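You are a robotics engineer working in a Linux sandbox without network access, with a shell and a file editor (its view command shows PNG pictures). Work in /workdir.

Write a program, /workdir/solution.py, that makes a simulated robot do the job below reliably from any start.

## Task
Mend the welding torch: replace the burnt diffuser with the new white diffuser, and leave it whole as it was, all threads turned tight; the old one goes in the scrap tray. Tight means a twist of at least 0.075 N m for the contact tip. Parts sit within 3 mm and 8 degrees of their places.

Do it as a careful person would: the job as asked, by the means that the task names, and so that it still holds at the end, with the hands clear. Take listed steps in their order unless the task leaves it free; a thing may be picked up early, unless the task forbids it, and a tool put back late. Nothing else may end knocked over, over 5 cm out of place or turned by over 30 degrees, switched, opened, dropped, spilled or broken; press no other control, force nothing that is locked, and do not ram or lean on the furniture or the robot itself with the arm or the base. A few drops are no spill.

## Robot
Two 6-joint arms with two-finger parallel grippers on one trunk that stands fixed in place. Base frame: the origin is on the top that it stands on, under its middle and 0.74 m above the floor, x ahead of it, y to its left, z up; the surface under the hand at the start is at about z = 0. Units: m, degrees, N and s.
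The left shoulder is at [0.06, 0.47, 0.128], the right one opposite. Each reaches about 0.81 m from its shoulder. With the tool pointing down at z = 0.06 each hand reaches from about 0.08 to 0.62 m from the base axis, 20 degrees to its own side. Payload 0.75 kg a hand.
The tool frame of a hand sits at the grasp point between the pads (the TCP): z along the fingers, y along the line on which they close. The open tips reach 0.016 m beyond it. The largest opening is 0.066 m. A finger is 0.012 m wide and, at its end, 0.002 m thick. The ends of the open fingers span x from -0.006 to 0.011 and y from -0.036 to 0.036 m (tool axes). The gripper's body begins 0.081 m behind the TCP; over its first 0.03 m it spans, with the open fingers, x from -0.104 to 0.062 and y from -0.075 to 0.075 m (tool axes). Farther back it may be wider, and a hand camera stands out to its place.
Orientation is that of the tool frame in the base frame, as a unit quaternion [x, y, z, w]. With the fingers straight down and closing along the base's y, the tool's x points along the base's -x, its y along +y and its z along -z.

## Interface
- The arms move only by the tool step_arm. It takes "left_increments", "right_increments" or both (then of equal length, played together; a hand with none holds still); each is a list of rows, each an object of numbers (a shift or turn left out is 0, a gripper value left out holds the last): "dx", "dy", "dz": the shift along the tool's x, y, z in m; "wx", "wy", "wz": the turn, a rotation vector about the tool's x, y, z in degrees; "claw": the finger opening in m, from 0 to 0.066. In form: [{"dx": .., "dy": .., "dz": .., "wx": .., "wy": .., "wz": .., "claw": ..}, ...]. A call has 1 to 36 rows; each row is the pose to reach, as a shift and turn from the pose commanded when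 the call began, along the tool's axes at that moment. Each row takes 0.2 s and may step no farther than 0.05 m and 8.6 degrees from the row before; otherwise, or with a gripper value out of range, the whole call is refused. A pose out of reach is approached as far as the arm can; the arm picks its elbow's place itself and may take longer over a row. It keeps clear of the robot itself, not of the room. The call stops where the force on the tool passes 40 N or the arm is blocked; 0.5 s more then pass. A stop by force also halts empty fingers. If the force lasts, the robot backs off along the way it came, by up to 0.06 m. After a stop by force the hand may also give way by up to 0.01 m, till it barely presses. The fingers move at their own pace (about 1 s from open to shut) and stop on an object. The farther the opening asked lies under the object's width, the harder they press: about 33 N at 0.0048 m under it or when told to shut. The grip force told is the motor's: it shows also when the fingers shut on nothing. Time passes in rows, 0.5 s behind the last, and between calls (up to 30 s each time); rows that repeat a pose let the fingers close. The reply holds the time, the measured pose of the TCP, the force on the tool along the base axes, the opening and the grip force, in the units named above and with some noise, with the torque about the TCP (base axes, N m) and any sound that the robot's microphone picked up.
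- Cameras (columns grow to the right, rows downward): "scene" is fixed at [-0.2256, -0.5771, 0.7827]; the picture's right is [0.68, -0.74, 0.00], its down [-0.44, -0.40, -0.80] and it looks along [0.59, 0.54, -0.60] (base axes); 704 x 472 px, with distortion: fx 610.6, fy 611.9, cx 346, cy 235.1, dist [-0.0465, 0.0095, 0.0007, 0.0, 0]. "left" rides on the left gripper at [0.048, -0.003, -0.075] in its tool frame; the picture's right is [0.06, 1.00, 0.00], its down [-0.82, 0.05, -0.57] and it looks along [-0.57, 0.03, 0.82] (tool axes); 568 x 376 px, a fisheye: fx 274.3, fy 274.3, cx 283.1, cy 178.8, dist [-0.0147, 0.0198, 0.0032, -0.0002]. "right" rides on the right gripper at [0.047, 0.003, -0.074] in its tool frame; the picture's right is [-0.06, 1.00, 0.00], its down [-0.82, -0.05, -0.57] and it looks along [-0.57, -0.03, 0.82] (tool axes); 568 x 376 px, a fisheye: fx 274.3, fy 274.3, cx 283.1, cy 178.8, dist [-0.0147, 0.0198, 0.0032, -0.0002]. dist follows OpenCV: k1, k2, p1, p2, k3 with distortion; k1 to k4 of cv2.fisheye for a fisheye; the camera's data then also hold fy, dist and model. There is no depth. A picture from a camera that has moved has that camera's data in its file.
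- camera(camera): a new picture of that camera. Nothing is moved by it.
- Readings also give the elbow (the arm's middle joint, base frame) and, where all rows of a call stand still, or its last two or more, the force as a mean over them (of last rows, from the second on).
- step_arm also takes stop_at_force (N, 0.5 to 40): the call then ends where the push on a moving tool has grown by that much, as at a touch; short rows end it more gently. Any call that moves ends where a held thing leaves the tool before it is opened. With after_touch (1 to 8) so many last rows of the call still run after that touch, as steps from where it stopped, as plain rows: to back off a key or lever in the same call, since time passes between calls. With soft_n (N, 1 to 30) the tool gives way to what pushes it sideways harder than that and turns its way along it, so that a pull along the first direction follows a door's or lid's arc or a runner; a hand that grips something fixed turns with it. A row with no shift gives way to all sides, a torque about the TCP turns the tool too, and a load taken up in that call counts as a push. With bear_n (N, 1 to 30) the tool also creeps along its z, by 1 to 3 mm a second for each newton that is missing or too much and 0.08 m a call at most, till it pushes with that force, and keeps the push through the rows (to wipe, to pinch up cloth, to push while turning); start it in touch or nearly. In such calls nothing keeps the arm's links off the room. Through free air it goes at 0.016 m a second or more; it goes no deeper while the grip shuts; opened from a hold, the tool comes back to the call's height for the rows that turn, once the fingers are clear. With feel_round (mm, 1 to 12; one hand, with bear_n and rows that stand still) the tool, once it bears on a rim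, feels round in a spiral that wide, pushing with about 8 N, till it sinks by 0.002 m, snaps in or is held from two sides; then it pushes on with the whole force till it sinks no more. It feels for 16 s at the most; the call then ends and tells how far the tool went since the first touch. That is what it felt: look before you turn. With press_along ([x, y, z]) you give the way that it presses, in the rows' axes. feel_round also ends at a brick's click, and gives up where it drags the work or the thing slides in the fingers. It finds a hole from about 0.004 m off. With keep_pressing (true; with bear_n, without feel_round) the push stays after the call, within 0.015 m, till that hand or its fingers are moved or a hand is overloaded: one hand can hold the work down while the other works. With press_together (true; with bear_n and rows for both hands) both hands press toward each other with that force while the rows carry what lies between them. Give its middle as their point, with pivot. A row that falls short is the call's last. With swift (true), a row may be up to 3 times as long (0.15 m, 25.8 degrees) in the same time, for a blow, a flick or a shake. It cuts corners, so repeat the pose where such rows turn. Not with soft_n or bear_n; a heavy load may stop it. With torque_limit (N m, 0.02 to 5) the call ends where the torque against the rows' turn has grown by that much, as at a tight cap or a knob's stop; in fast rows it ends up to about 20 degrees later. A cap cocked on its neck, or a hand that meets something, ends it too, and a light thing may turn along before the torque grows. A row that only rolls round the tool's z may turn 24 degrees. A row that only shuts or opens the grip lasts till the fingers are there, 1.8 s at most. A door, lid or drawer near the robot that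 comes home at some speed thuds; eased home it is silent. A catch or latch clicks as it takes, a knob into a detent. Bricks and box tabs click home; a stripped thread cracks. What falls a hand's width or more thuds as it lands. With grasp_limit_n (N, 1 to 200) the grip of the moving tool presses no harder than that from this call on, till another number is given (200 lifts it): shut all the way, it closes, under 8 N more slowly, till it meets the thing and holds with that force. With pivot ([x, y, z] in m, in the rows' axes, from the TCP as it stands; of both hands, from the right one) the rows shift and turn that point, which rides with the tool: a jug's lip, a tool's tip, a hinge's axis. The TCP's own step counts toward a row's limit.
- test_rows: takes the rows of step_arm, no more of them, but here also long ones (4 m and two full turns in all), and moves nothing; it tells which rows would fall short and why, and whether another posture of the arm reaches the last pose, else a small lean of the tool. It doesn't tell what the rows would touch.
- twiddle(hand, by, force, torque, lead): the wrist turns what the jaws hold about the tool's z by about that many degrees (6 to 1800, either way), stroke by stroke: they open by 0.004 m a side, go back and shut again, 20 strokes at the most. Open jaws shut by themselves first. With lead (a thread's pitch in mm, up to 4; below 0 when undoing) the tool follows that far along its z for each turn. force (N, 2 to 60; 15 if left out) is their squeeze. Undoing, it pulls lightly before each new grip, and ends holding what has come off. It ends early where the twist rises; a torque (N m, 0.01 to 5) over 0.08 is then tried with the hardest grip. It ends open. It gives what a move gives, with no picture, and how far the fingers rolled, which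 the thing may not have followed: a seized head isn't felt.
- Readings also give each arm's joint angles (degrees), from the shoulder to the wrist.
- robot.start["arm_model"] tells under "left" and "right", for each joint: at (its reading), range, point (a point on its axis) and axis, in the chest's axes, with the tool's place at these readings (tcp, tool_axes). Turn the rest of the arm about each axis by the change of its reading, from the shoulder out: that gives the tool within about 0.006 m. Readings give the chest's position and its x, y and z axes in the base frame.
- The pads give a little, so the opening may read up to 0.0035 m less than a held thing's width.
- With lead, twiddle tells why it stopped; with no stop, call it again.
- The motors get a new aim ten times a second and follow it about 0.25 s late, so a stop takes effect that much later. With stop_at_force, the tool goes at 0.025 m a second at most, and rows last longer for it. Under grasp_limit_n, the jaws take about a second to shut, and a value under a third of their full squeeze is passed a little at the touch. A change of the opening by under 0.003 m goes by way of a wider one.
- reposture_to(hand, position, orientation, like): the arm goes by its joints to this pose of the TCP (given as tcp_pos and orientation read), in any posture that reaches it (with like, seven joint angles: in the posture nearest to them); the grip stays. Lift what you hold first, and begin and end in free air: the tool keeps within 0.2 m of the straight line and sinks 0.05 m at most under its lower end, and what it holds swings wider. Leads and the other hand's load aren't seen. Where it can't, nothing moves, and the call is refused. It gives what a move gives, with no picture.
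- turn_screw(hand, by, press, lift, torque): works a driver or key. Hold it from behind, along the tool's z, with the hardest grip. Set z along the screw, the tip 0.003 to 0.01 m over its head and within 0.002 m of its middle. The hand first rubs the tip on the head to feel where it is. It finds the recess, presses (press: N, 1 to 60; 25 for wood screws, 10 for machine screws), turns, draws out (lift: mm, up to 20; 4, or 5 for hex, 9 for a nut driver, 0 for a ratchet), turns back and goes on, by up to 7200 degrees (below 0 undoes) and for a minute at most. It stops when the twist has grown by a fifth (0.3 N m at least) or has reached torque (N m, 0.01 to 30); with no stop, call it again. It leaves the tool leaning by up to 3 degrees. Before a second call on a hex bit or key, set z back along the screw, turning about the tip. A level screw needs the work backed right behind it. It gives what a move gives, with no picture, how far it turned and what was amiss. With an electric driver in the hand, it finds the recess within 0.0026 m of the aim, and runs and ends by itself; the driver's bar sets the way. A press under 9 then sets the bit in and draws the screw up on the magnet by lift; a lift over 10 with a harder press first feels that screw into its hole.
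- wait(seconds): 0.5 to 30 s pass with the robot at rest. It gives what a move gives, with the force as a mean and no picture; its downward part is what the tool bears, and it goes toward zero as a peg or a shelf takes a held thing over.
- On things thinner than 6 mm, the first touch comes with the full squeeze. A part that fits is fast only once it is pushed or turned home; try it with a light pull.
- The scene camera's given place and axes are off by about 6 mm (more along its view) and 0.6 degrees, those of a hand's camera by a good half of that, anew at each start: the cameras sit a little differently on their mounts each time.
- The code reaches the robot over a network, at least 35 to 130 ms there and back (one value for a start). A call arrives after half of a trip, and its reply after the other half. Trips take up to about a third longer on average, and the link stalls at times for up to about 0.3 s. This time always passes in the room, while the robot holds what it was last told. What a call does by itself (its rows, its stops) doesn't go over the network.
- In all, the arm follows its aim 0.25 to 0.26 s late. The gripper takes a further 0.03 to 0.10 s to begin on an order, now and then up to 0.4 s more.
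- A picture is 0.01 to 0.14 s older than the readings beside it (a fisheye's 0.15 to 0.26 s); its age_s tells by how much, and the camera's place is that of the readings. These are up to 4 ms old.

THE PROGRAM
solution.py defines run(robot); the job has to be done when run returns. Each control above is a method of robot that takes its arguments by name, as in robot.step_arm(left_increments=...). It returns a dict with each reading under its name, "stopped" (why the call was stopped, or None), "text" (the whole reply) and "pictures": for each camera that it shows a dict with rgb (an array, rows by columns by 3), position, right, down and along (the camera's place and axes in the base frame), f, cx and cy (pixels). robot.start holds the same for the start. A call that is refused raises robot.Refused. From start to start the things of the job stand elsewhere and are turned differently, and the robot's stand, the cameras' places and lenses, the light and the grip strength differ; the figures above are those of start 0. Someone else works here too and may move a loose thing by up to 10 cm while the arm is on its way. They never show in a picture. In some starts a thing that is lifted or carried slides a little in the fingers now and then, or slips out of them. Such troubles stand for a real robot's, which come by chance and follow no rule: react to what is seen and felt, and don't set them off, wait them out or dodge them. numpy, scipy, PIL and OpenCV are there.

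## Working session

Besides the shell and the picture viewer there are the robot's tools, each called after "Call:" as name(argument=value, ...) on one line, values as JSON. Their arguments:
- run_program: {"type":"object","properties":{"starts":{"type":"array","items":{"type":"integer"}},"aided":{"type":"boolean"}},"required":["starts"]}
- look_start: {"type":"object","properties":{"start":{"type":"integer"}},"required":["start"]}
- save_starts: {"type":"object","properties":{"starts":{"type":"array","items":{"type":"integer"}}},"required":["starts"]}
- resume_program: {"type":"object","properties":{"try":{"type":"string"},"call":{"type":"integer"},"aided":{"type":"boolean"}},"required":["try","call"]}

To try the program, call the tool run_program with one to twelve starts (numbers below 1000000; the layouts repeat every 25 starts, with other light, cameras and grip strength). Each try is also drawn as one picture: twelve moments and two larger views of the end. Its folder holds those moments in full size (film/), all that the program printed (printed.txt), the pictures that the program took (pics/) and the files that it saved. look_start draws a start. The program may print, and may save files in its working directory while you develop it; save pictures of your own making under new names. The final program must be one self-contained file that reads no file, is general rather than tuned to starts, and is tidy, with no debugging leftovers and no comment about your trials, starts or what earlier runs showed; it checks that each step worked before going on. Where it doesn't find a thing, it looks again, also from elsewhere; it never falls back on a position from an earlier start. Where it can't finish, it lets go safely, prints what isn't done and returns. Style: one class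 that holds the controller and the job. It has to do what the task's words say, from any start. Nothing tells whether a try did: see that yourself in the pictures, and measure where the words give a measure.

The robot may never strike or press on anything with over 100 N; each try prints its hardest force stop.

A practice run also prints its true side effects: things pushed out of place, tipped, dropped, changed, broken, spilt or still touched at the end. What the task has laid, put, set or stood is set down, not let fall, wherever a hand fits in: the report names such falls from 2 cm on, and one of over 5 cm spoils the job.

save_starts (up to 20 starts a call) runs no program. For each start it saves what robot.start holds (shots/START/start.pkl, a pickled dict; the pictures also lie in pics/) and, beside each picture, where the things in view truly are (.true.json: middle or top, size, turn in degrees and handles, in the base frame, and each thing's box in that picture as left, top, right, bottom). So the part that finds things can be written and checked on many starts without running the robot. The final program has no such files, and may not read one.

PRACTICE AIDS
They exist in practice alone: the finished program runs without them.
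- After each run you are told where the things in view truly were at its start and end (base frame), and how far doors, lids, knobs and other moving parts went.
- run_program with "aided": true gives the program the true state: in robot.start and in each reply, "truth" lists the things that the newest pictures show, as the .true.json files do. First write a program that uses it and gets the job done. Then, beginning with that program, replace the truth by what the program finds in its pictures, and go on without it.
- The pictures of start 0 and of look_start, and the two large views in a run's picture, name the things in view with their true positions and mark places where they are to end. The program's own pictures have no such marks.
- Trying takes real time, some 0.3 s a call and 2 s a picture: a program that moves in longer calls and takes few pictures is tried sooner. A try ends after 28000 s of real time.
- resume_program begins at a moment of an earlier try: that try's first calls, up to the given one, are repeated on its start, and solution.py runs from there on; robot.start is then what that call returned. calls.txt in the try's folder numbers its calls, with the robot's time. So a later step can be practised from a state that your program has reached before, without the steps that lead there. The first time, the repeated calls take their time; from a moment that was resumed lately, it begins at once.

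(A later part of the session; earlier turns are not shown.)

```bash
cd /workdir && sed -n 420,800p solution.py
```

```text
        q, goal = self.joints(arm), self.within_reach(arm, goal, point)
        tension, pose, band = self.command(arm) - q, self.pose(arm, q), self.stiction(arm, q)
        weights = np.array([0.05, 0.05, 0.02, 1, 1, 0.5])
        miss = weights * gap(pose @ frame(point), goal @ frame(point))
        slope = np.array([weights * gap(pose @ frame(point), self.pose(arm, q + 1e-4 * e) @ frame(point)) / 1e-4
                          for e in np.eye(6)]).T
        best = None
        for moving in product((0, 1), repeat=6):
            change = np.linalg.lstsq(slope * moving, miss, rcond=None)[0] * moving
            needed = np.where(change > 0, np.maximum(tension, band[1]), np.minimum(tension, band[0]))
            doubt = (0.0004 + 0.25 * np.abs(needed - tension) ** 0.5 * 0.07) * moving
            cost = norm(slope @ change - miss) ** 2 + norm(slope * doubt) ** 2
            if best is None or cost < best[0]:
                best = cost, q + change + np.where(moving, needed, band.mean(0))
        self.drive(arm, [best[1]] * 3)

    def settle(self, arm, goal, point=(0, 0, 0), within=0.0005):
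        goal = self.within_reach(arm, goal, point)
        for _ in range(7):
            miss = gap(self.pose(arm) @ frame(point), goal @ frame(point))
            if norm(miss[3:5]) < within and abs(miss[5]) < 0.002 and norm(miss[:2]) < 0.02:
                return
            self.steer(arm, goal, point)

    def feed(self, arm, goal, step, point=(0, 0, 0), force=None):
        """Moves the tool by the step, again and again, till it is abreast of the goal pose, something snaps
        home or the tool is held back with the given force. Gives the distance left."""
        way, stalls = unit(step), 0
        force = force or (PULL if way[2] > 0 else TOUCH) + SIDE_FRICTION * norm(way[:2])
        left = (apply(goal, point) - apply(self.pose(arm), point)) @ way
        for _ in range(80):
            if left < 0.001:
                break
            stride, before = min(norm(step), left), left
            self.steer(arm, frame(way * (stride - left)) @ goal, point)
            left = (apply(goal, point) - apply(self.pose(arm), point)) @ way
            stalls = stalls + 1 if before - left < 0.6 * stride else 0
            held = -self.force(arm) @ way > force * (1 if stalls else 1.6) or norm(self.force(arm)) > STRAIN
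            if held or stalls > 14 or "snap" in self.now["text"]:
                break
        return left

    def ladder(self, arm, q, width):
        """Joint angles that draw the hand up from q rung by rung, and aside or inward where it must."""
        rungs = [q]
        while len(rungs) < 9 and self.pose(arm, rungs[-1])[2, 3] < 0.33:
            pose, best = self.pose(arm, rungs[-1]), (-np.inf, None)
            inward = unit((self.shoulder(arm) - pose[:3, 3]) * [1, 1, 0])
            steps = np.array([(40, 0, 0), (40, 25, 0), (20, 45, 0), (40, -25, 0), (40, 10, 25), (40, 10, -25)]) / 1000
            for step in (*steps @ [UP, inward, np.cross(UP, inward)], 0.01 * UP - 0.03 * pose[:3, 2]):
                q = self.solve(arm, self.within_reach(arm, frame(step) @ pose, (0, 0, 0)), rungs[-1])
                if q is not None:
                    room = min(self.clearance(arm, at, width, passing=True) for at in (q, (q + rungs[-1]) / 2))
                    best = max(best, (room, q), key=lambda option: option[0])
                if best[0] >= 1.3:
                    break
            if best[1] is None:
                break
            rungs.append(best[1])
        return rungs

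    def travel(self, arm, goal, claw=None):
        """Goes to the given joint angles, drawing the arm up on the way as far as the things need."""
        def clear(a, b):
            count = 2 + int(np.abs((b - a) * [1, 1, 1, 0.5, 0.5, 0.3]).max() / 0.025)
            between, least = self.random.permutation(np.linspace(a, b, count)), enough - (1 - share) * abs(enough)
            return all(self.clearance(arm, q, width, passing=True) >= least for q in between)

        start, width = self.joints(arm), max(self.opening(arm), claw or 0)
        enough = min([1.0] + [self.clearance(arm, q, width, passing=True) for q in (start, goal)])
        ups, downs = (self.ladder(arm, q, width) for q in (start, goal))
        for share, (i, j) in product((0.85, 0.5), sorted(product(range(len(ups)), range(len(downs))), key=sum)):
            path = ups[:i + 1] + downs[j::-1]
            if clear(ups[i], downs[j]) and all(map(clear, path, path[1:])):
                break
        else:
            raise RuntimeError("no clear way for the %s arm" % arm.name)
        commands, tension = [], np.clip(self.command(arm) - start, *self.stiction(arm, start))
        for a, b in zip(path, path[1:]):
            if np.abs(b - a).max() > 0.002:
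                low, high = self.stiction(arm, b)
                tension = np.where(np.abs(b - a) < 0.002, tension, np.where(b > a, high, low))
                commands += [a + tension] * (not commands) + [b + tension]
        arm.way_out = UP
        self.drive(arm, commands, claw)

    def rest(self, arm):
        """Takes a hand out of the other's way, to its own side of the table."""
        if not arm.resting:
            place = apply(arm.base, (0.24, np.sign(arm.points[1][1]) * 0.5, 0.26)) + arm.error[12:]
            self.travel(arm, self.solve(arm, tool(place, np.degrees(rotvec(arm.base)[2]))))
            arm.resting = True

    def go(self, arm, goal, claw=None):
        """Travels once the other arm is out of the way."""
        self.rest(self.other(arm))
        arm.resting, arm.bound_for = False, goal
        self.travel(arm, goal, claw)

    # ---- Seeing ----

    @staticmethod
    def project(picture, points):
        """Where points given in a hand camera's frame show in its fisheye picture."""
        k = picture["dist"]
        off_axis = np.hypot(points[..., 0], points[..., 1]) + 1e-12
        angle = np.arctan2(off_axis, points[..., 2])
        square = np.minimum(angle ** 2, 2.0)
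        scale = angle * (1 + square * (k[0] + square * (k[1] + square * (k[2] + square * k[3])))) / off_axis
        return points[..., :2] * scale[..., None] * [picture["f"], picture["fy"]] + [picture["cx"], picture["cy"]]

    @staticmethod
    def sample(image, pixels):
        flat = pixels.reshape(len(pixels), -1, 2).astype(np.float32)
        values = cv2.remap(image, flat, None, cv2.INTER_LINEAR, borderMode=cv2.BORDER_REPLICATE)
        return values.reshape(pixels.shape[:-1] + image.shape[2:])

    def develop(self, arm, picture):
        """Adds to a picture a smoothed copy and a mask of what the fingers and the lens's rim hide."""
        picture = dict(picture, smooth=cv2.GaussianBlur(picture["rgb"].astype(np.float32), (0, 0), 0.6))
        rows, columns = np.indices(picture["rgb"].shape[:2])
        hidden = np.uint8((np.hypot(columns - picture["cx"], rows - picture["cy"]) > 290) | (rows > 350))
        half = self.now[arm.name + "_grip_width"] / 2
        for side in (-1, 1):
            points = apply(inv(self.mount(arm)), (FINGER.reshape(-1, 3) + [0, half, 0]) * [1, side, 1])
            cv2.fillConvexPoly(hidden, cv2.convexHull(np.int32(self.project(picture, points).round())), 1)
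        picture["hidden"] = cv2.dilate(hidden, np.ones((5, 5), np.uint8)) > 0
        return picture

    @staticmethod
    def silhouette(points, eye):
        """Evenly spaced points round a convex piece's outline as seen from the eye."""
        ahead = unit(unit(points - eye).mean(0))
        across = unit(np.cross(ahead, [0.3, 0.8, 0.1]))
        flat = (points - eye) @ np.c_[across, np.cross(ahead, across)]
        flat /= np.maximum((points - eye) @ ahead, 1e-3)[:, None]
        corners = cv2.convexHull(np.float32(flat), returnPoints=False)[:, 0]
        loop = points[np.r_[corners, corners[0]]]
        along = np.r_[0, np.cumsum(norm(np.diff(unit(loop - eye), axis=0), axis=1))]
        steps = np.linspace(0, along[-1], max(20, int(along[-1] / 0.014)), endpoint=False)
        return np.array([np.interp(steps, along, loop[:, i]) for i in range(3)]).T

    def draw(self, picture, things):
        """Paints the things, given as in_view lists them.

        Gives an image of piece numbers (0 is the table) and the pieces with their outlines."""
        numbers = np.zeros(picture["hidden"].shape, np.uint8)
        drawn = [SimpleNamespace(name="table", colour=TABLE)]
        for name, pieces, pose in things:
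            eye = inv(pose)[:3, 3]
            for part in sorted(pieces, key=lambda p: -round(np.abs(p.points[:, 2] - eye[2]).min(), 5)
                               * (not p.points[:, 2].min() < eye[2] < p.points[:, 2].max())):
                points = self.silhouette(part.points, eye)
                seen = apply(pose, points)
                if unit(seen.mean(0))[2] > 0:
                    pixels = self.project(picture, seen)
                    cv2.fillPoly(numbers, [np.int32((pixels * 16).round())], len(drawn), shift=4)
                    drawn.append(SimpleNamespace(name=name, colour=part.colour, points=points, pixels=pixels))
        return numbers, drawn

    def expected_edges(self, picture, things, wanted):
        """The outline points that should show of the wanted things, given as {name: pose to list it at}.

        Each row holds a point, the way out in the picture, the colour step, and the piece's width."""
        numbers, drawn = self.draw(picture, things)
        colours = np.array([PAPER if d.name == "leaflet" else d.colour or [np.nan] * 3 for d in drawn], float)
        size = np.array(numbers.shape[::-1])
        edges = [np.zeros((0, 9))]
        for number, d in enumerate(drawn):
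            if d.name not in wanted or d.colour is None:
                continue
            along = np.roll(d.pixels, -1, 0) - np.roll(d.pixels, 1, 0)
            outward = unit(along[:, ::-1] * [1, -1])
            inner, outer = (tuple(np.clip((d.pixels + outward * s).round(), 0, size - 1).astype(int).T[::-1])
                            for s in (-1.0, 1.6))
            step = colours[number] - colours[numbers[outer]]
            step -= 0.6 * step.mean(1, keepdims=True)
            shows = (numbers[inner] == number) & (numbers[outer] < number) & (norm(step, axis=1) > 20)
            shows &= ~picture["hidden"][outer] & (d.pixels > 3).all(1) & (d.pixels < size - 4).all(1)
            width = 8 * cv2.contourArea(np.float32(d.pixels)) / norm(along, axis=1).sum()
            edges.append(np.c_[apply(wanted[d.name], d.points), outward, unit(step), np.full(len(step), width)][shows])
        return np.vstack(edges)

    def fit(self, picture, edges_at, view, spread):
        """Finds the change x, of covariance `spread`, at which the expected edges meet the picture's.

        view(x) takes the edges' points into the camera's frame and edges_at(x) lists the edges.
        Gives x, its covariance, the expected edges and which of them were met."""
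        def pixels(x, edges):
            return self.project(picture, apply(view(x), edges[:, :3]))

        def slopes(x, edges):
            at = pixels(x, edges)
            return at, np.stack([(pixels(x + 1e-5 * e, edges) - at) / 1e-5 for e in np.eye(len(x))], -1)

        def tone(at, edges):
            return np.einsum("e...c,ec->e...", self.sample(picture["smooth"], at), edges[:, 5:8])

        x, prior, root = np.zeros(len(spread)), inv(spread), np.linalg.cholesky(spread)
        for scale, apart in ((1.3, 3.0), (0.3, 1.5)):
            edges = edges_at(x)
            if len(edges) < 12:
                return x, spread, edges, np.zeros(len(edges), bool)
            edges = edges[::1 + len(edges) // 250]
            at, slope = slopes(x, edges)
            tries = np.vstack([0 * x, self.random.normal(size=(3000, len(x))) @ root.T * scale])
            moved, out = at[:, None] + (slope @ tries.T).transpose(0, 2, 1), edges[:, None, 3:5] * apart
            score = np.clip(tone(moved - out, edges) - tone(moved + out, edges), 0, 30).mean(0)
            x = x + tries[np.argmax(score - 0.1 * ((x + tries) @ prior * (x + tries)).sum(1))]
        for reach in (7, 5, 3, 2, 2):
            edges = edges_at(x)
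            edges = edges[edges[:, 8] > reach]
            if len(edges) < 12:
                return x, spread, edges, np.zeros(len(edges), bool)
            at, slope = slopes(x, edges)
            slope = np.einsum("eix,ei->ex", slope, edges[:, 3:5])
            offsets = np.arange(-reach - 1, reach + 1.1, 0.5)
            profile = tone(at[:, None] + edges[:, None, 3:5] * offsets[:, None], edges)
            fall = profile[:, :-2] - profile[:, 2:]
            crests = fall[:, 1:-1] * (fall[:, 1:-1] >= np.maximum(fall[:, :-2], fall[:, 2:]))
            peak = np.argmax(crests * np.exp(-0.5 * (offsets[2:-2] / reach) ** 2), 1)
            before, best, after = (fall[np.arange(len(edges)), peak + i] for i in range(3))
            found = (best > 4) & (best >= before) & (best >= after)
            miss = offsets[2 + peak] + 0.25 * (before - after) / np.minimum(before - 2 * best + after, -1e-6)
            change = 0 * x
            for width in (1.0, 0.6, 0.4, 0.3, 0.3):
                weight = found / (1 + ((slope @ change - miss) / (width * reach)) ** 2) ** 1.5 / (0.5 * reach) ** 2
                information = prior + (slope.T * weight) @ slope
                change = np.linalg.solve(information, (slope.T * weight) @ miss - prior @ x)
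            x = x + change
        return x, inv(information), edges, found & (np.abs(slope @ change - miss) < 1)

    def in_view(self, camera, **supposed):
        """The known things' names, pieces and poses in a camera's frame, from back to front."""
        places = dict(self.places, **{arm.part: self.pose(arm) @ arm.grasp for arm in self.arms if arm.part})
        places.update(supposed)
        depth = {"leaflet": -3, "tray": -2, "base": -1, "torch": 0.1}
        shown = [name for name in places if places[name] is not None]
        shown.sort(key=lambda name: depth.get(name) or apply(places[name], UP * PARTS[name].length)[2])
        return [(name, shape(name, places[name]), inv(camera) @ places[name]) for name in shown]

    @staticmethod
    def correct(arm, slope, change, left):
        """Updates an arm's error estimate from what was learnt about some functions of it."""
        spread = slope @ arm.covariance @ slope.T
        gain = arm.covariance @ slope.T @ inv(spread)
        arm.error, arm.covariance = arm.error + gain @ change, arm.covariance - gain @ (spread - left) @ gain.T

    def calibrate(self, arm, picture):
        """Finds from the fingers' outlines how the camera sits on the hand."""
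        def view(x):
            return inv(self.mount(arm, arm.error + slope.T @ x))

        def edges_at(x):
            edges = []
            for side in (-1, 1):
                ends = (FINGER_EDGES + [0, self.opening(arm) / 2, 0]) * [1, side, 1]
                middle = self.project(picture, apply(view(x), ends.mean((0, 1))))
                for (start, end), count in zip(ends, (22, 8, 18)):
                    points = np.linspace(start, end, count)
                    pixels = self.project(picture, apply(view(x), points))
                    outward = unit(np.gradient(pixels, axis=0)[:, ::-1] * [1, -1])
                    outward *= np.sign(((pixels - middle) * outward).sum())
                    edges.append(np.c_[points, outward, np.full((count, 4), [-0.58, -0.58, -0.58, 20])][1:-1])
            return np.vstack(edges)

        slope = np.eye(15)[6:12]
        x, left, _, met = self.fit(picture, edges_at, view, slope @ arm.covariance @ slope.T)
        if met.mean() > SEEN:
            self.correct(arm, slope, x, left)
        return met.mean() > SEEN

    def camera_slope(self, arm):
        """How the camera's pose, in its own frame, changes with the arm's errors."""
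        q = self.joints(arm)
        changes = [inv(self.camera(arm, q)) @ self.camera(arm, q, arm.error + 1e-4 * e) for e in np.eye(15)]
        return np.array([np.r_[rotvec(change), change[:3, 3]] / 1e-4 for change in changes]).T

    def refine(self, arm, picture, with_head=False):
        """Corrects the arm's error estimate from the way that the fixture shows. Tells whether it could.

        The flat base tells little of the camera's tilt, so that is sought anew where the torch's head doesn't fit."""
        def fit_from(start, spread):
            def edges_at(x):
                seen_from = camera @ nudge(start + x)
                held = {arm.part: seen_from @ inv(self.mount(arm)) @ arm.grasp} if arm.part else {}
                return self.expected_edges(picture, self.in_view(seen_from, **held), fixed)

            x, left, edges, met = self.fit(picture, edges_at, lambda x: inv(camera @ nudge(start + x)), spread)
            return SimpleNamespace(x=start + x, left=left, met=met, head=met[edges[:, 2] > 0.08])

        camera, slope = self.camera(arm), self.camera_slope(arm)
        fixed = {name: self.places[name] for name in ("base", "torch", *filter(self.home, (NOZZLE, TIP, OLD)))}
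        spread = slope @ arm.covariance @ slope.T
        best = fit_from(np.zeros(6), spread)
        for tilt in (0.05, 0.03):
            if len(best.head) > 40 and best.head.mean() < 0.55:
                about_foot = np.vstack([np.eye(3), np.cross(apply(inv(camera), (0, -0.03, 0)), np.eye(3)).T]) * tilt
                other = fit_from(best.x, about_foot @ about_foot.T + np.diag([1e-6] * 6))
                best = other if other.met.sum() > best.met.sum() + 15 else best
        good = best.met.sum() >= max(25, 0.5 * len(best.met))
        if with_head:
            good = good and best.met.mean() >= SEEN and best.head.sum() >= max(25, 0.55 * len(best.head))
        if good:  # in two steps, since the slope changes on the way
            self.correct(arm, slope, best.x, spread)
            rest = inv(self.camera(arm)) @ camera @ nudge(best.x)
            self.correct(arm, self.camera_slope(arm), np.r_[rotvec(rest), rest[:3, 3]], best.left)
        return good

    def locate(self, picture, name, place, about, doubt):
        """Fits a part's outline near a supposed place, letting it turn and shift in the frame `about` by
        the six standard deviations in doubt. Gives the place and the share of its outline that was found."""
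        def moved(x):
            return about @ nudge(x) @ inv(about) @ place

        def edges_at(x):
            return self.expected_edges(picture, self.in_view(picture["camera"], **{name: moved(x)}), {name: STILL})

        x, _, _, met = self.fit(
            picture, edges_at, lambda x: inv(picture["camera"]) @ moved(x), np.diag(np.square(doubt) + 1e-10))
        return moved(x), met.sum() / (len(met) + 5)

    def locate_along(self, picture, name, place, travel, tipping=0.004, turning=0.0):
        """The best fit of a part that may have slid along its own axis by up to a distance."""
        places = [place @ frame(UP * z) for z in np.linspace(0, travel, 2 + int(abs(travel) / 0.005))]
        fits = [self.locate(picture, name, p, p, (tipping, tipping, turning, 0.0006, 0.0006, 0.003)) for p in places]
        return max(fits, key=lambda fit: fit[1])

    def follow_grasp(self, arm, picture):
        """Corrects the held part's place in the hand where the picture clearly shows that it has slid."""
        name, pose = arm.part, self.pose(arm)
        place = pose @ arm.grasp
        _, kept = self.locate(picture, name, place, place, (0.008, 0.008, 0, 0.0008, 0.0008, 0.0008))
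        if kept < 0.7:
            overhang = PARTS[name].length - apply(inv(arm.grasp), PARTS[name].pad)[2]
            slid, share = self.locate_along(picture, name, place, -overhang)
            if share > max(0.7, kept + 0.25):
                arm.grasp = inv(pose) @ slid
    # ---- Planning ----

    def distances(self, points, ignore=(), only=SHAPES):
        """How far each point is, at least, from the nearest known thing."""
        nearest = np.full(len(points), np.inf)
        for name, place in self.places.items():
            if name in only and name not in ignore:
                nearest = np.minimum(nearest, outside(SHAPES[name], apply(inv(place), points)))
        return nearest

    def body(self, arm, q, opening):
        """Points of the hand and the forearm, each with its radius and the room that it should have."""
        pose, _, joints = self.forward(arm, q + arm.error[:6])
        hand, room = hand_points(opening)
        elbow, wrist, flange = joints[2], joints[4], apply(pose, (0, 0, -0.14))
        links = np.vstack([np.linspace(elbow, wrist, 12), np.linspace(wrist, flange, 4)])
        points = apply(frame(arm.error[12:]) @ arm.base, np.vstack([apply(pose, hand), links]))
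        return points, np.r_[0 * room, [0.04] * len(links)], np.r_[room, [0.02] * len(links)]

    def clearance(self, arm, q, opening, ignore=(), passing=False, load=None):
        """The smallest ratio of room had to room wanted. A passing hand wants more, also for what it holds."""
        points, radii, room = self.body(arm, q, opening)
        name, grasp = load or (passing and arm.part, arm.grasp)
        if name:
            held = apply(self.pose(arm, q) @ grasp, SHAPES[name][0].points[::2])
            points, radii = np.vstack([points, held]), np.r_[radii, np.zeros(len(held))]
            room = np.r_[room, np.full(len(held), 0.002)]
        nearest = np.minimum(self.distances(points, ignore), points[:, 2])
        in_tool = apply(inv(self.pose(arm, q)), points)
        for angles in (q + arm.error[:6], q):  # the robot itself guards its body by the angles as they are read
            nearest = np.minimum(nearest, outside(TRUNK + arm.stand, apply(self.forward(arm, angles)[0], in_tool)))
        ratio = ((nearest - radii) / (room + 0.012 * passing)).min()
        if passing:
            other = self.other(arm)
            there, thick, _ = self.body(other, self.joints(other), self.opening(other))
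            ratio = min(ratio, (cdist(points[::3], there[::3]) - radii[::3, None] - thick[::3]).min() / 0.04)
        return ratio

    @staticmethod
    def grasp_for(name, lean):
        """A part's pose in the tool's frame when it is gripped with the fingers leaning to its axis."""
        return frame(PARTS[name].pad) @ inv(tool((0, 0, PARTS[name].hold), 0, lean))
```

```bash
cd /workdir && sed -n 800,1180p solution.py
```

```text
    @staticmethod
    def on_torch(place):
        return norm(place[:2, 3]) < 0.008 and place[2, 3] > 0.09

    def can_slide(self, name, place):
        """Tells whether a loose part could be slid to a place without meeting anything or falling off an edge."""
        part = PARTS[name]
        middle = apply(place, UP * part.length / 2)
        below = middle - UP * (0.003 + (part.width if lies(place) else part.length) / 2)
        foot = below + [(x, y, 0) for x, y in product((-0.003, 0.003), repeat=2)]
        borne = below[2] < 0.002 or (self.distances(foot, only=("base", "tray")) < 0).all()
        return borne and self.distances(middle[None], [name])[0] > part.width / 2 - 0.002

    def access(self, arm, name, place, grasp, taking, roll=None, budget=np.inf):
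        """The cheapest way for an arm to take a part from a place or to put it there, or None.

        Gives the place turned to suit, the tool's pose there, its opening, the shift that takes it away
        and its joint angles after that shift. Where room is short, a loose part is taken off centre or askew,
        so that the closing fingers draw it in, or is drawn away along the fingers rather than straight up."""
        part, standing, on_torch = PARTS[name], not lies(place), self.on_torch(place)
        loose, ignore = taking and not on_torch, [name] + [n for n in PARTS if on_torch and self.seated(n)]
        turns = [spin(angle) for angle in (range(0, 360, 60 if name == TIP else 10) if standing else (90, 270))]
        if name in (OLD, NEW) and not standing:
            turns += [frame((0, 0, part.length)) @ spin(180, 1) @ turn for turn in turns]
        off_table = frame(UP * (0 if standing else 0.0195 - part.pad[2] - part.width / 2))
        height = part.length - part.hold + 0.024 if standing else 0.035
        height = max(height, on_torch * (part.entry - place[2, 3]))
        asides = (0, -0.004, 0.004, -0.009, 0.009, -0.016, 0.016) if loose else (0,)
        skews = (0, -18, 18, -35, 35) if loose and not standing else (0,)
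        weak = 40 * max(0, norm(self.shoulder(arm)[:2]) - PULL_REACH) if name == NOZZLE and taking and on_torch else 0

        def cramp(room):
            return 3 * max(0, 1.2 - room) + 15 * max(0, 0.4 - room) if room > 0.2 else np.inf

        best = None
        for skew, aside in product(skews, asides):
            opening, options = part.width + SPARE + 2 * abs(aside) + 0.0004 * abs(skew), []
            hand, wanted = hand_points(opening)
            clumsy = 40 * abs(aside) + abs(skew) / 25
            skewed = frame(UP * part.hold) @ spin(skew, 0) @ frame(-UP * part.hold)
            for turned in (place @ turn @ skewed for turn in turns if clumsy < budget and opening < 0.066):
                pose = off_table @ turned @ inv(grasp) @ frame((0, aside, 0))
                reachable = pose[2, 2] < -0.4 and norm(apply(pose, WRIST) - self.shoulder(arm)) < REACH
                if reachable and (not clumsy or self.can_slide(name, inv(off_table) @ pose @ grasp)):
                    points = apply(pose, hand)
                    least = cramp((np.minimum(self.distances(points, ignore), points[:, 2]) / wanted).min())
                    q = self.solve(arm, pose) if clumsy + least < budget else None
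                    if q is not None:
                        strain = weak + clumsy + 0.3 * abs(q[3]) + max(0, 0.6 - q[2]) + max(0, 0.6 - q[4])
                        strain += 0.05 * q[5] ** 2 if roll is None else (q[5] - np.radians(roll)) ** 2
                        options.append((strain, least, turned, pose, q, UP * height))
                        options += [(strain + 0.6, least, turned, pose, q, -0.06 * pose[:3, 2])] * loose
            for cost, least, turned, pose, q, away in sorted(options, key=lambda option: sum(option[:2])):
                if cost + least >= budget:
                    break
                path = [frame(away * share) @ pose for share in np.linspace(0, 1, 5)]
                path = [self.solve(arm, self.within_reach(arm, p, part.pad) if name == TIP else p, q) for p in path]
                if all(q is not None for q in path):
                    rooms = [self.clearance(arm, q, opening, ignore) for q in path]
                    rooms += [self.clearance(arm, path[0], width, ignore)
                              for width in np.arange(part.width, opening, 0.008) if loose]
                    rooms += [self.clearance(arm, q, part.width, ignore, load=(name, grasp)) for q in path[1:] if loose]
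                    cost += cramp(min(rooms)) + sum(0.6 * np.exp(-4 * norm(path[-1] - bad) ** 2) for bad in arm.shunned)
                    if cost < budget:
                        budget, best = cost, SimpleNamespace(
                            cost=cost, place=turned, pose=pose, opening=opening, away=away, hover=path[-1])
        return best

    def plan(self, arms, name, source=None, goal=None):
        """The arm and the grasp that best take a part from one place to another, or None."""
        best = SimpleNamespace(cost=np.inf)
        for lean, arm in product(LEANS, arms):
            cost, grasp = abs(lean) / 60, self.grasp_for(name, lean)
            for place in (place for place in (goal, source) if place is not None):
                budget = best.cost - cost if cost < best.cost else 0
                access = budget and self.access(arm, name, place, grasp, place is source, budget=budget)
                cost += access.cost if access else np.inf
            if cost < best.cost:
                best = SimpleNamespace(cost=cost, arm=arm, grasp=grasp, lean=lean)
        return best if best.cost < np.inf else None

    def free_spots(self, name, near, lying):
        """Places on the table with room all round for a part to stand, then to lie, the nearest to a point first."""
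        grid = product(np.arange(0.13, 0.46, 0.03), np.arange(-0.36, 0.37, 0.03), [0.01])
        spots = apply(self.arms[0].base, list(grid))
        room = np.minimum(self.distances(spots, [name]), norm(spots[:, :2], axis=1) - 0.05)
        room = np.min([room] + [norm((spots - self.shoulder(arm))[:, :2], axis=1) - 0.16 for arm in self.arms], axis=0)
        apart = np.minimum(self.distances(spots, [name], only=[n for n in PARTS if not self.seated(n)]), 0.16)
        order = np.argsort(norm((spots - near)[:, :2], axis=1) - 2 * np.minimum(room, 0.08) - 2 * apart)
        spots = [frame(spots[i] * [1, 1, 0]) for i in order if room[i] > 0.045][:60]
        laid = [spot @ spin(heading) @ LYING[name] for spot in spots[:40:4] for heading in range(0, 360, 45)]
        return spots * (name != TIP or not lying) + laid * bool(lying)

    # ---- Finding ----

    def look(self, arm):
        """Takes a picture and corrects from it the arm's error estimate and the held part's place in the hand."""
        self.now = self.robot.wait(seconds=0.5)
        self.check_hold(arm)
        picture = self.develop(arm, self.robot.camera(camera=arm.name)["pictures"][arm.name])
        moved, arm.seen_at = min(np.abs(self.joints(arm) - arm.seen_at).max(), 1), self.joints(arm)
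        wander = np.repeat([0.0007 + 0.0026 * moved, 0, 0.0002 + 0.0008 * moved], [6, 6, 3])
        arm.covariance = arm.covariance + np.diag(wander ** 2)
        if arm.part:
            picture["camera"] = self.camera(arm)
            self.follow_grasp(arm, picture)
        picture["sure"] = arm.tied and self.refine(arm, picture)
        picture["camera"] = self.camera(arm)
        return picture

    def views(self, arm, targets, distance):
        """Looks at each place on the table in turn, from the near side and from the far side."""
        for target, heading in product(targets, (0, 180)):
            reach = target - self.shoulder(arm)
            azimuth = np.degrees(np.arctan2(reach[1], reach[0]))
            back = frame(-apply(arm.mount, distance * unit(np.array([0, -0.4, 1]))))
            for tilt in (0, 10, 20, 30, 40):
                q = self.solve(arm, tool(target, azimuth, tilt) @ spin(azimuth - heading) @ back)
                if q is not None and q[2] > 0.5 and self.clearance(arm, q, 0.066) > 3:
                    self.go(arm, q, None if arm.part else 0.066)
                    yield self.look(arm)
                    break

    def likeness(self, picture, name, colour):
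        """For each pixel, from -1 to 1, whether it has the colour rather than that of what is known there."""
        seen, shows = tones(picture["smooth"]), ~picture["hidden"]
        green = seen[shows][:, 1] - seen[shows][:, ::2].max(1)
        table = np.median(seen[shows][green >= np.percentile(green, 80)], axis=0)
        numbers, drawn = self.draw(picture, self.in_view(picture["camera"], **{name: None}))
        known = tones([d.colour or colour for d in drawn])[numbers]
        step, change = tones(colour) - known, seen - table + tones(TABLE) - known
        size = np.maximum(norm(step, axis=2), 1e-3)
        along = (change * step).sum(2) / size ** 2
        astray = norm(change - along[..., None] * step, axis=2) / size
        likeness = np.clip(2 * along - 1, -1, 1) * np.exp(-(astray / 1.2) ** 2) * (shows & (size > 0.1))
        likeness[[0, -1]] = likeness[:, [0, -1]] = 0
        return np.float32(likeness)

    def probes(self, pieces, posture):
        """Points just inside some pieces, and points round their foot."""
        corners = apply(posture, np.vstack([p.points for p in pieces]))
        low, high = corners.min(0), corners.max(0)
        points = self.random.uniform(low, high, (1000, 3))
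        depths = outside(pieces, apply(inv(posture), points))
        half, ring = (high - low)[:2] / 2, lathe([(1, 0)]).points[:, :2]
        ring = ring / np.abs(ring).max(1, keepdims=True) * (half + np.clip(0.3 * half.min(), 0.004, 0.02))
        around = np.c_[ring + (low + high)[:2] / 2, np.full(len(ring), low[2])]
        return points[np.abs(depths + 0.0017) < 0.0013][:40], around

    def search(self, picture, name, near, radius, posture=STILL):
        """The likeliest places of a thing within a radius of a point, by its colours alone, with scores."""
        solids = [p for p in shape(name, posture) if p.colour and p.planes is not None]
        cues = {colour: self.probes([p for p in solids if p.colour == colour], posture) for colour in
                dict.fromkeys(p.colour for p in solids)} or {PAPER: LEAFLET_RIM}
        if name == NOZZLE and not lies(posture):
            cues = {HOLE: NOZZLE_MOUTH}
        images = {colour: self.likeness(picture, name, colour) for colour in cues}
        size = min(0.2, norm(np.ptp(np.vstack([inside for inside, _ in cues.values()]), axis=0)[:2]))

        def heights(tries):
            levels = product((0.003, 0.004, 0.008, 0.014) if name in PARTS else (), (-0.006, 0.006))
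            return np.max([0 * tries[:, 0]] + [z * (self.distances(np.c_[tries[:, :2] + aside, np.full(
                len(tries), z - 0.0005)], only=("base", "tray")) < 0) for z, aside in levels], axis=0)

        def scores(tries):
            def read(colour, points):
                flat = (tries @ [1, 1j, 0])[:, None] + np.exp(1j * tries[:, 2:]) * (points @ [1, 1j, 0])
                seen = apply(inv(picture["camera"]), np.stack([flat.real, flat.imag, z + points[:, 2]], -1))
                return self.sample(images[colour], self.project(picture, seen))

            z = heights(tries)[:, None]
            if name == "leaflet":
                paper, table = (read(PAPER, points) for points in LEAFLET_RIM)
                return 2.6 * np.clip(np.minimum(paper, -table), 0, 0.5).sum(1) / (15 + (paper * table != 0).sum(1))
            return np.mean([0.6 * read(colour, inside).mean(1) - 0.4 * read(colour, around).mean(1)
                            for colour, (inside, around) in cues.items()], axis=0)

        span = [radius, radius, 0.7 if name == "leaflet" else np.pi]
        tries = np.r_[near[:2], 0] + self.random.uniform(-1, 1, (32000, 3)) * span
        on_table = np.abs(apply(inv(self.arms[0].base), tries * [1, 1, 0])[:, :2] - [0.31, 0]) < [0.28, 0.64]
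        tries = tries[on_table.all(1)]
        marks, found = scores(tries), []
        for _ in range(5):
            best = tries[np.argmax(marks)]
            marks[norm((tries - best) * [1, 1, size / 2 * (name not in PARTS)], axis=1) < max(0.4 * size, 0.015)] = -1
            for scale in (0.12, 0.05, 0.02):
                close = np.vstack([best, best + self.random.normal(size=(500, 3)) * scale * [size, size, span[2]]])
                best = close[np.argmax(scores(close))]
            place = frame((*best[:2], heights(best[None])[0])) @ spin(np.degrees(best[2])) @ posture
            found.append((scores(best[None])[0], place))
        return sorted(found, key=lambda pair: -pair[0])

    def make_out(self, picture, name, near, radius):
        """The place near a point at which a picture best shows a thing, and how well, from 0 to 1."""
        if name == "leaflet":
            return self.search(picture, name, near, radius)[0][::-1]
        expected = [self.places[name]] if name in self.places else []
        if name == "tray":
            place = self.search(picture, name, near, radius)[0][1]
            return max((self.locate(picture, name, guess, guess, (0, 0, 0.1, 0.008, 0.008, 0))
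                        for guess in expected + [place, place @ spin(90)]), key=lambda fit: fit[1])
        part, fits = PARTS[name], []
        middle = frame(UP * part.length / 2)
        guesses = [place for posture in [STILL] * (name != TIP) + [LYING[name]]
                   for score, place in self.search(picture, name, near, radius, posture)[:4] if score > 0.2]
        if name in (NOZZLE, TIP):
            guesses += [place @ middle @ spin(180, 1) @ inv(middle) for place in guesses if lies(place)]
        for place in guesses + [place for place in expected if not self.on_torch(place)]:
            shift = max(0.0025, 0.06 * part.length * lies(place))
            doubt = (0.005, 0.005, 0.25 * lies(place), shift, shift, 0.0015)
            place, share = self.locate(picture, name, place, frame((place @ middle)[:3, 3]), doubt)
            sunk = (part.width if lies(place) else part.length) / 2 - (place @ middle)[2, 3]
            place = frame(UP * max(sunk, 0)) @ place
            if self.distances((place @ middle)[None, :3, 3], [name])[0] > part.width / 2 - 0.005:
                fits.append((place, share + 0.1 * (name == NOZZLE and lies(place))))  # one side mirrors its shadow
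        if norm(near[:2]) < 0.025 and name in self.handled:
            tipping, turning = 0.03 if name == NOZZLE else 0.004, 0.3 * (name == TIP)
            fits.append(self.locate_along(picture, name, SEATS[name], STEM_TOP - part.seat, tipping, turning))
        for at in expected:  # less has to show of a part that is where it should be
            fits = [(place, share + 0.12 * (norm((place - at) @ middle[:, 3]) < 0.012)) for place, share in fits]
        return max(fits, key=lambda fit: fit[1], default=(None, 0))

    def spot(self, picture, name, near, radius):
        """Notes a thing's place if the picture shows it, and forgets it if not. Tells whether it shows."""
        place, score = self.make_out(picture, name, near, radius)
        self.places.pop(name, None)
        if score > SEEN:
            self.note_place(name, place)
        return score > SEEN

    def note_place(self, name, place):
        self.places[name], self.last_seen[name] = place, place[:3, 3] * [1, 1, 0]

    def seated(self, name):
        """Tells whether a part is on the torch, home or not."""
        return name in self.places and self.on_torch(self.places[name])

    def home(self, name):
        return self.seated(name) and self.places[name][2, 3] < PARTS[name].seat + 0.003

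    @staticmethod
    def table_grid(arm):
        return apply(arm.base, [(x, y, 0) for y in (0.1, -0.15, 0.33) for x in (0.3, 0.16, 0.44)])

    def tour(self, name):
        """Gives pictures, and the points that they aim at, of where a thing was last and then of all the table."""
        targets = [(self.last_seen[name], 2)] if name in self.last_seen else []
        for target, count in targets + [(target, 1) for target in self.table_grid(self.arms[0])]:
            arms = sorted(self.arms, key=lambda arm: norm(target - self.shoulder(arm)) + 0.3 * bool(arm.part))
            for arm in arms[:count]:
                for picture in self.views(arm, [target], 0.33):
                    yield picture, target

    def find(self, name):
        """A thing's place. If it isn't known, looks for it till a picture shows it plainly or all are taken."""
        if name not in self.places:
            best = None, SEEN
            for picture, target in self.tour(name):
                best = max(best, self.make_out(picture, name, target, 0.25), key=lambda fit: fit[1])
                if best[1] > (PLAIN if name in PARTS else SEEN):
                    break
            if best[0] is None:
                raise RuntimeError("the %s was not found" % name)
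            self.note_place(name, best[0])
        return self.places[name]

    def check_tray(self, arm):
        """Sees from above where the tray stands now."""
        target = self.last_seen["tray"]
        if not any(self.spot(picture, "tray", target, 0.13) for picture in self.views(arm, [target], 0.33)):
            self.find("tray")

    def tray_in_place(self, picture):
        """Tells whether a picture is red just where the tray should show."""
        numbers, drawn = self.draw(picture, self.in_view(picture["camera"]))
        expected = np.array([d.name == "tray" for d in drawn])[numbers] & ~picture["hidden"]
        red = self.likeness(picture, "tray", RED) > 0
        return (expected & red).sum() >= 0.65 * (expected | red).sum()

    def find_fixture(self, arm, picture):
        """Ties an arm's frame to the torch's, if the picture shows its base plate and the rack."""
        score, place = self.search(picture, "base", self.table_grid(arm)[0], 0.3)[0]
        before = arm.base, arm.error, arm.covariance, dict(self.places)
        arm.base = inv(place) @ arm.base
        self.places.update({"base": STILL, "torch": STILL}, **{name: SEATS[name] for name in (NOZZLE, TIP, OLD)})
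        marks = apply(inv(self.camera(arm)), [(0, -0.035, 0.008), (-0.05, 0.2, 0.014)])
        nudged = np.array([self.project(picture, apply(inv(nudge(1e-4 * e)), marks)) for e in np.eye(6)])
        slope = (nudged - self.project(picture, marks)).reshape(6, 4).T / 1e-4 @ self.camera_slope(arm)
        self.correct(arm, slope, np.zeros(4), inv(inv(slope @ arm.covariance @ slope.T) + np.eye(4) / 4 ** 2))
        arm.tied = picture["sure"] = score > 0.3 and self.refine(arm, picture, with_head=True)
        if not arm.tied:
            arm.base, arm.error, arm.covariance, self.places = before
        elif not self.other(arm).tied:
            self.other(arm).base = arm.base
        picture["camera"] = self.camera(arm)
        return arm.tied

    def survey(self, arm):
        """Calibrates an arm on its own fingers and on the fixture, and notes the other things in view."""
        calibrated = self.calibrate(arm, self.develop(arm, self.robot.start["pictures"][arm.name]))
        self.rest(self.other(arm))
        self.rest(arm)
        for picture in self.views(arm, self.table_grid(arm), 0.42):
            calibrated = calibrated or self.calibrate(arm, picture)
            picture["camera"] = self.camera(arm)
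            if calibrated and self.find_fixture(arm, picture):
                break
        else:
            raise RuntimeError("the %s hand didn't find the torch" % arm.name)
        for picture in chain([picture], self.views(arm, [np.array([0, 0.04, 0])], 0.36)):
            for name in ("leaflet", "tray", NEW) if picture["sure"] else ():
                place, score = self.make_out(picture, name, (0, 0), 0.35)
                if score > self.best_sighting.get(name, SEEN):
                    self.best_sighting[name] = score
                    self.note_place(name, place)

    # ---- Handling ----

    def reach_for(self, arm, name, grasp, roll=None):
        """Brings the open fingers round a part, and turns its noted place to suit them. Gives the access used."""
        part, steady = PARTS[name], self.seated(name)
        for _ in range(5):
            place = self.places[name]
            access = self.access(arm, name, place, grasp, True, roll)
            if access is None:
                raise RuntimeError("the %s can't be reached" % name)
            self.go(arm, access.hover, access.opening)
            picture = self.look(arm)
            if not steady and not self.spot(picture, name, place[:3, 3], 0.13):
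                raise RuntimeError("the %s is no longer where it was" % name)
            middle = UP * part.length / 2
            shift = apply(self.places[name], middle) - apply(place, middle)
            along = place[:3, 2] @ self.places[name][:3, 2]
            along = abs(along) if name in (OLD, NEW) else along
            if norm(shift) < 0.005 and along > 0.988 and (picture["sure"] or not steady):
                break
        else:
            raise RuntimeError("the %s couldn't be made out" % name)
        axis = self.places[name][:3, 2]
        turn = np.cross(place[:3, 2], axis * np.sign(place[:3, 2] @ axis)) * UP
        change = frame(apply(self.places[name], middle), rot(turn)) @ frame(-apply(place, middle))
        self.places[name], pose = change @ access.place, change @ access.pose
        self.settle(arm, frame(access.away) @ pose, part.pad, 0.0015)
        arm.way_out = unit(access.away)
        left = self.feed(arm, pose, -0.012 * arm.way_out, part.pad)
        if left > 0.004:
            if not steady:
                del self.places[name]
            raise RuntimeError("the fingers met something on their way to the %s" % name)
        if left > 0.001 or self.force(arm)[2] > TOUCH:
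            pose = frame((left + 0.0025) * arm.way_out) @ pose
            self.relax(arm)
        if steady:
            self.look(arm)
        self.settle(arm, pose, part.pad, 0.0007)
        return access

    def grip(self, arm, name):
        """Shuts the fingers on a part and notes how it lies between them."""
        self.jaws(arm, 0.0)
        if abs(self.opening(arm) - PARTS[name].width) > 0.005:
            self.handled.add(name)
            self.last_seen[name] = self.places.pop(name)[:3, 3] * [1, 1, 0]
            raise RuntimeError("the fingers missed the %s" % name)
        grasp = inv(self.pose(arm)) @ self.places[name]
        arm.grasp = frame((0, -apply(grasp, UP * PARTS[name].hold)[1], 0)) @ grasp

    def lift(self, arm, name, away):
        """Draws a gripped part from its place by a shift. Tells whether it came."""
        arm.part, place = name, self.places.pop(name)
        self.handled.add(name)
        goal = frame(away) @ (place @ inv(arm.grasp) if self.on_torch(place) else self.pose(arm))
        if self.feed(arm, goal, 0.01 * unit(away), arm.grasp[:3, 3], 2 * PULL) < 0.003:
            return True
        arm.part, self.places[name] = None, place
        self.relax(arm)
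        return False

    def pick(self, arm, name, grasp):
        access = self.reach_for(arm, name, grasp)
```

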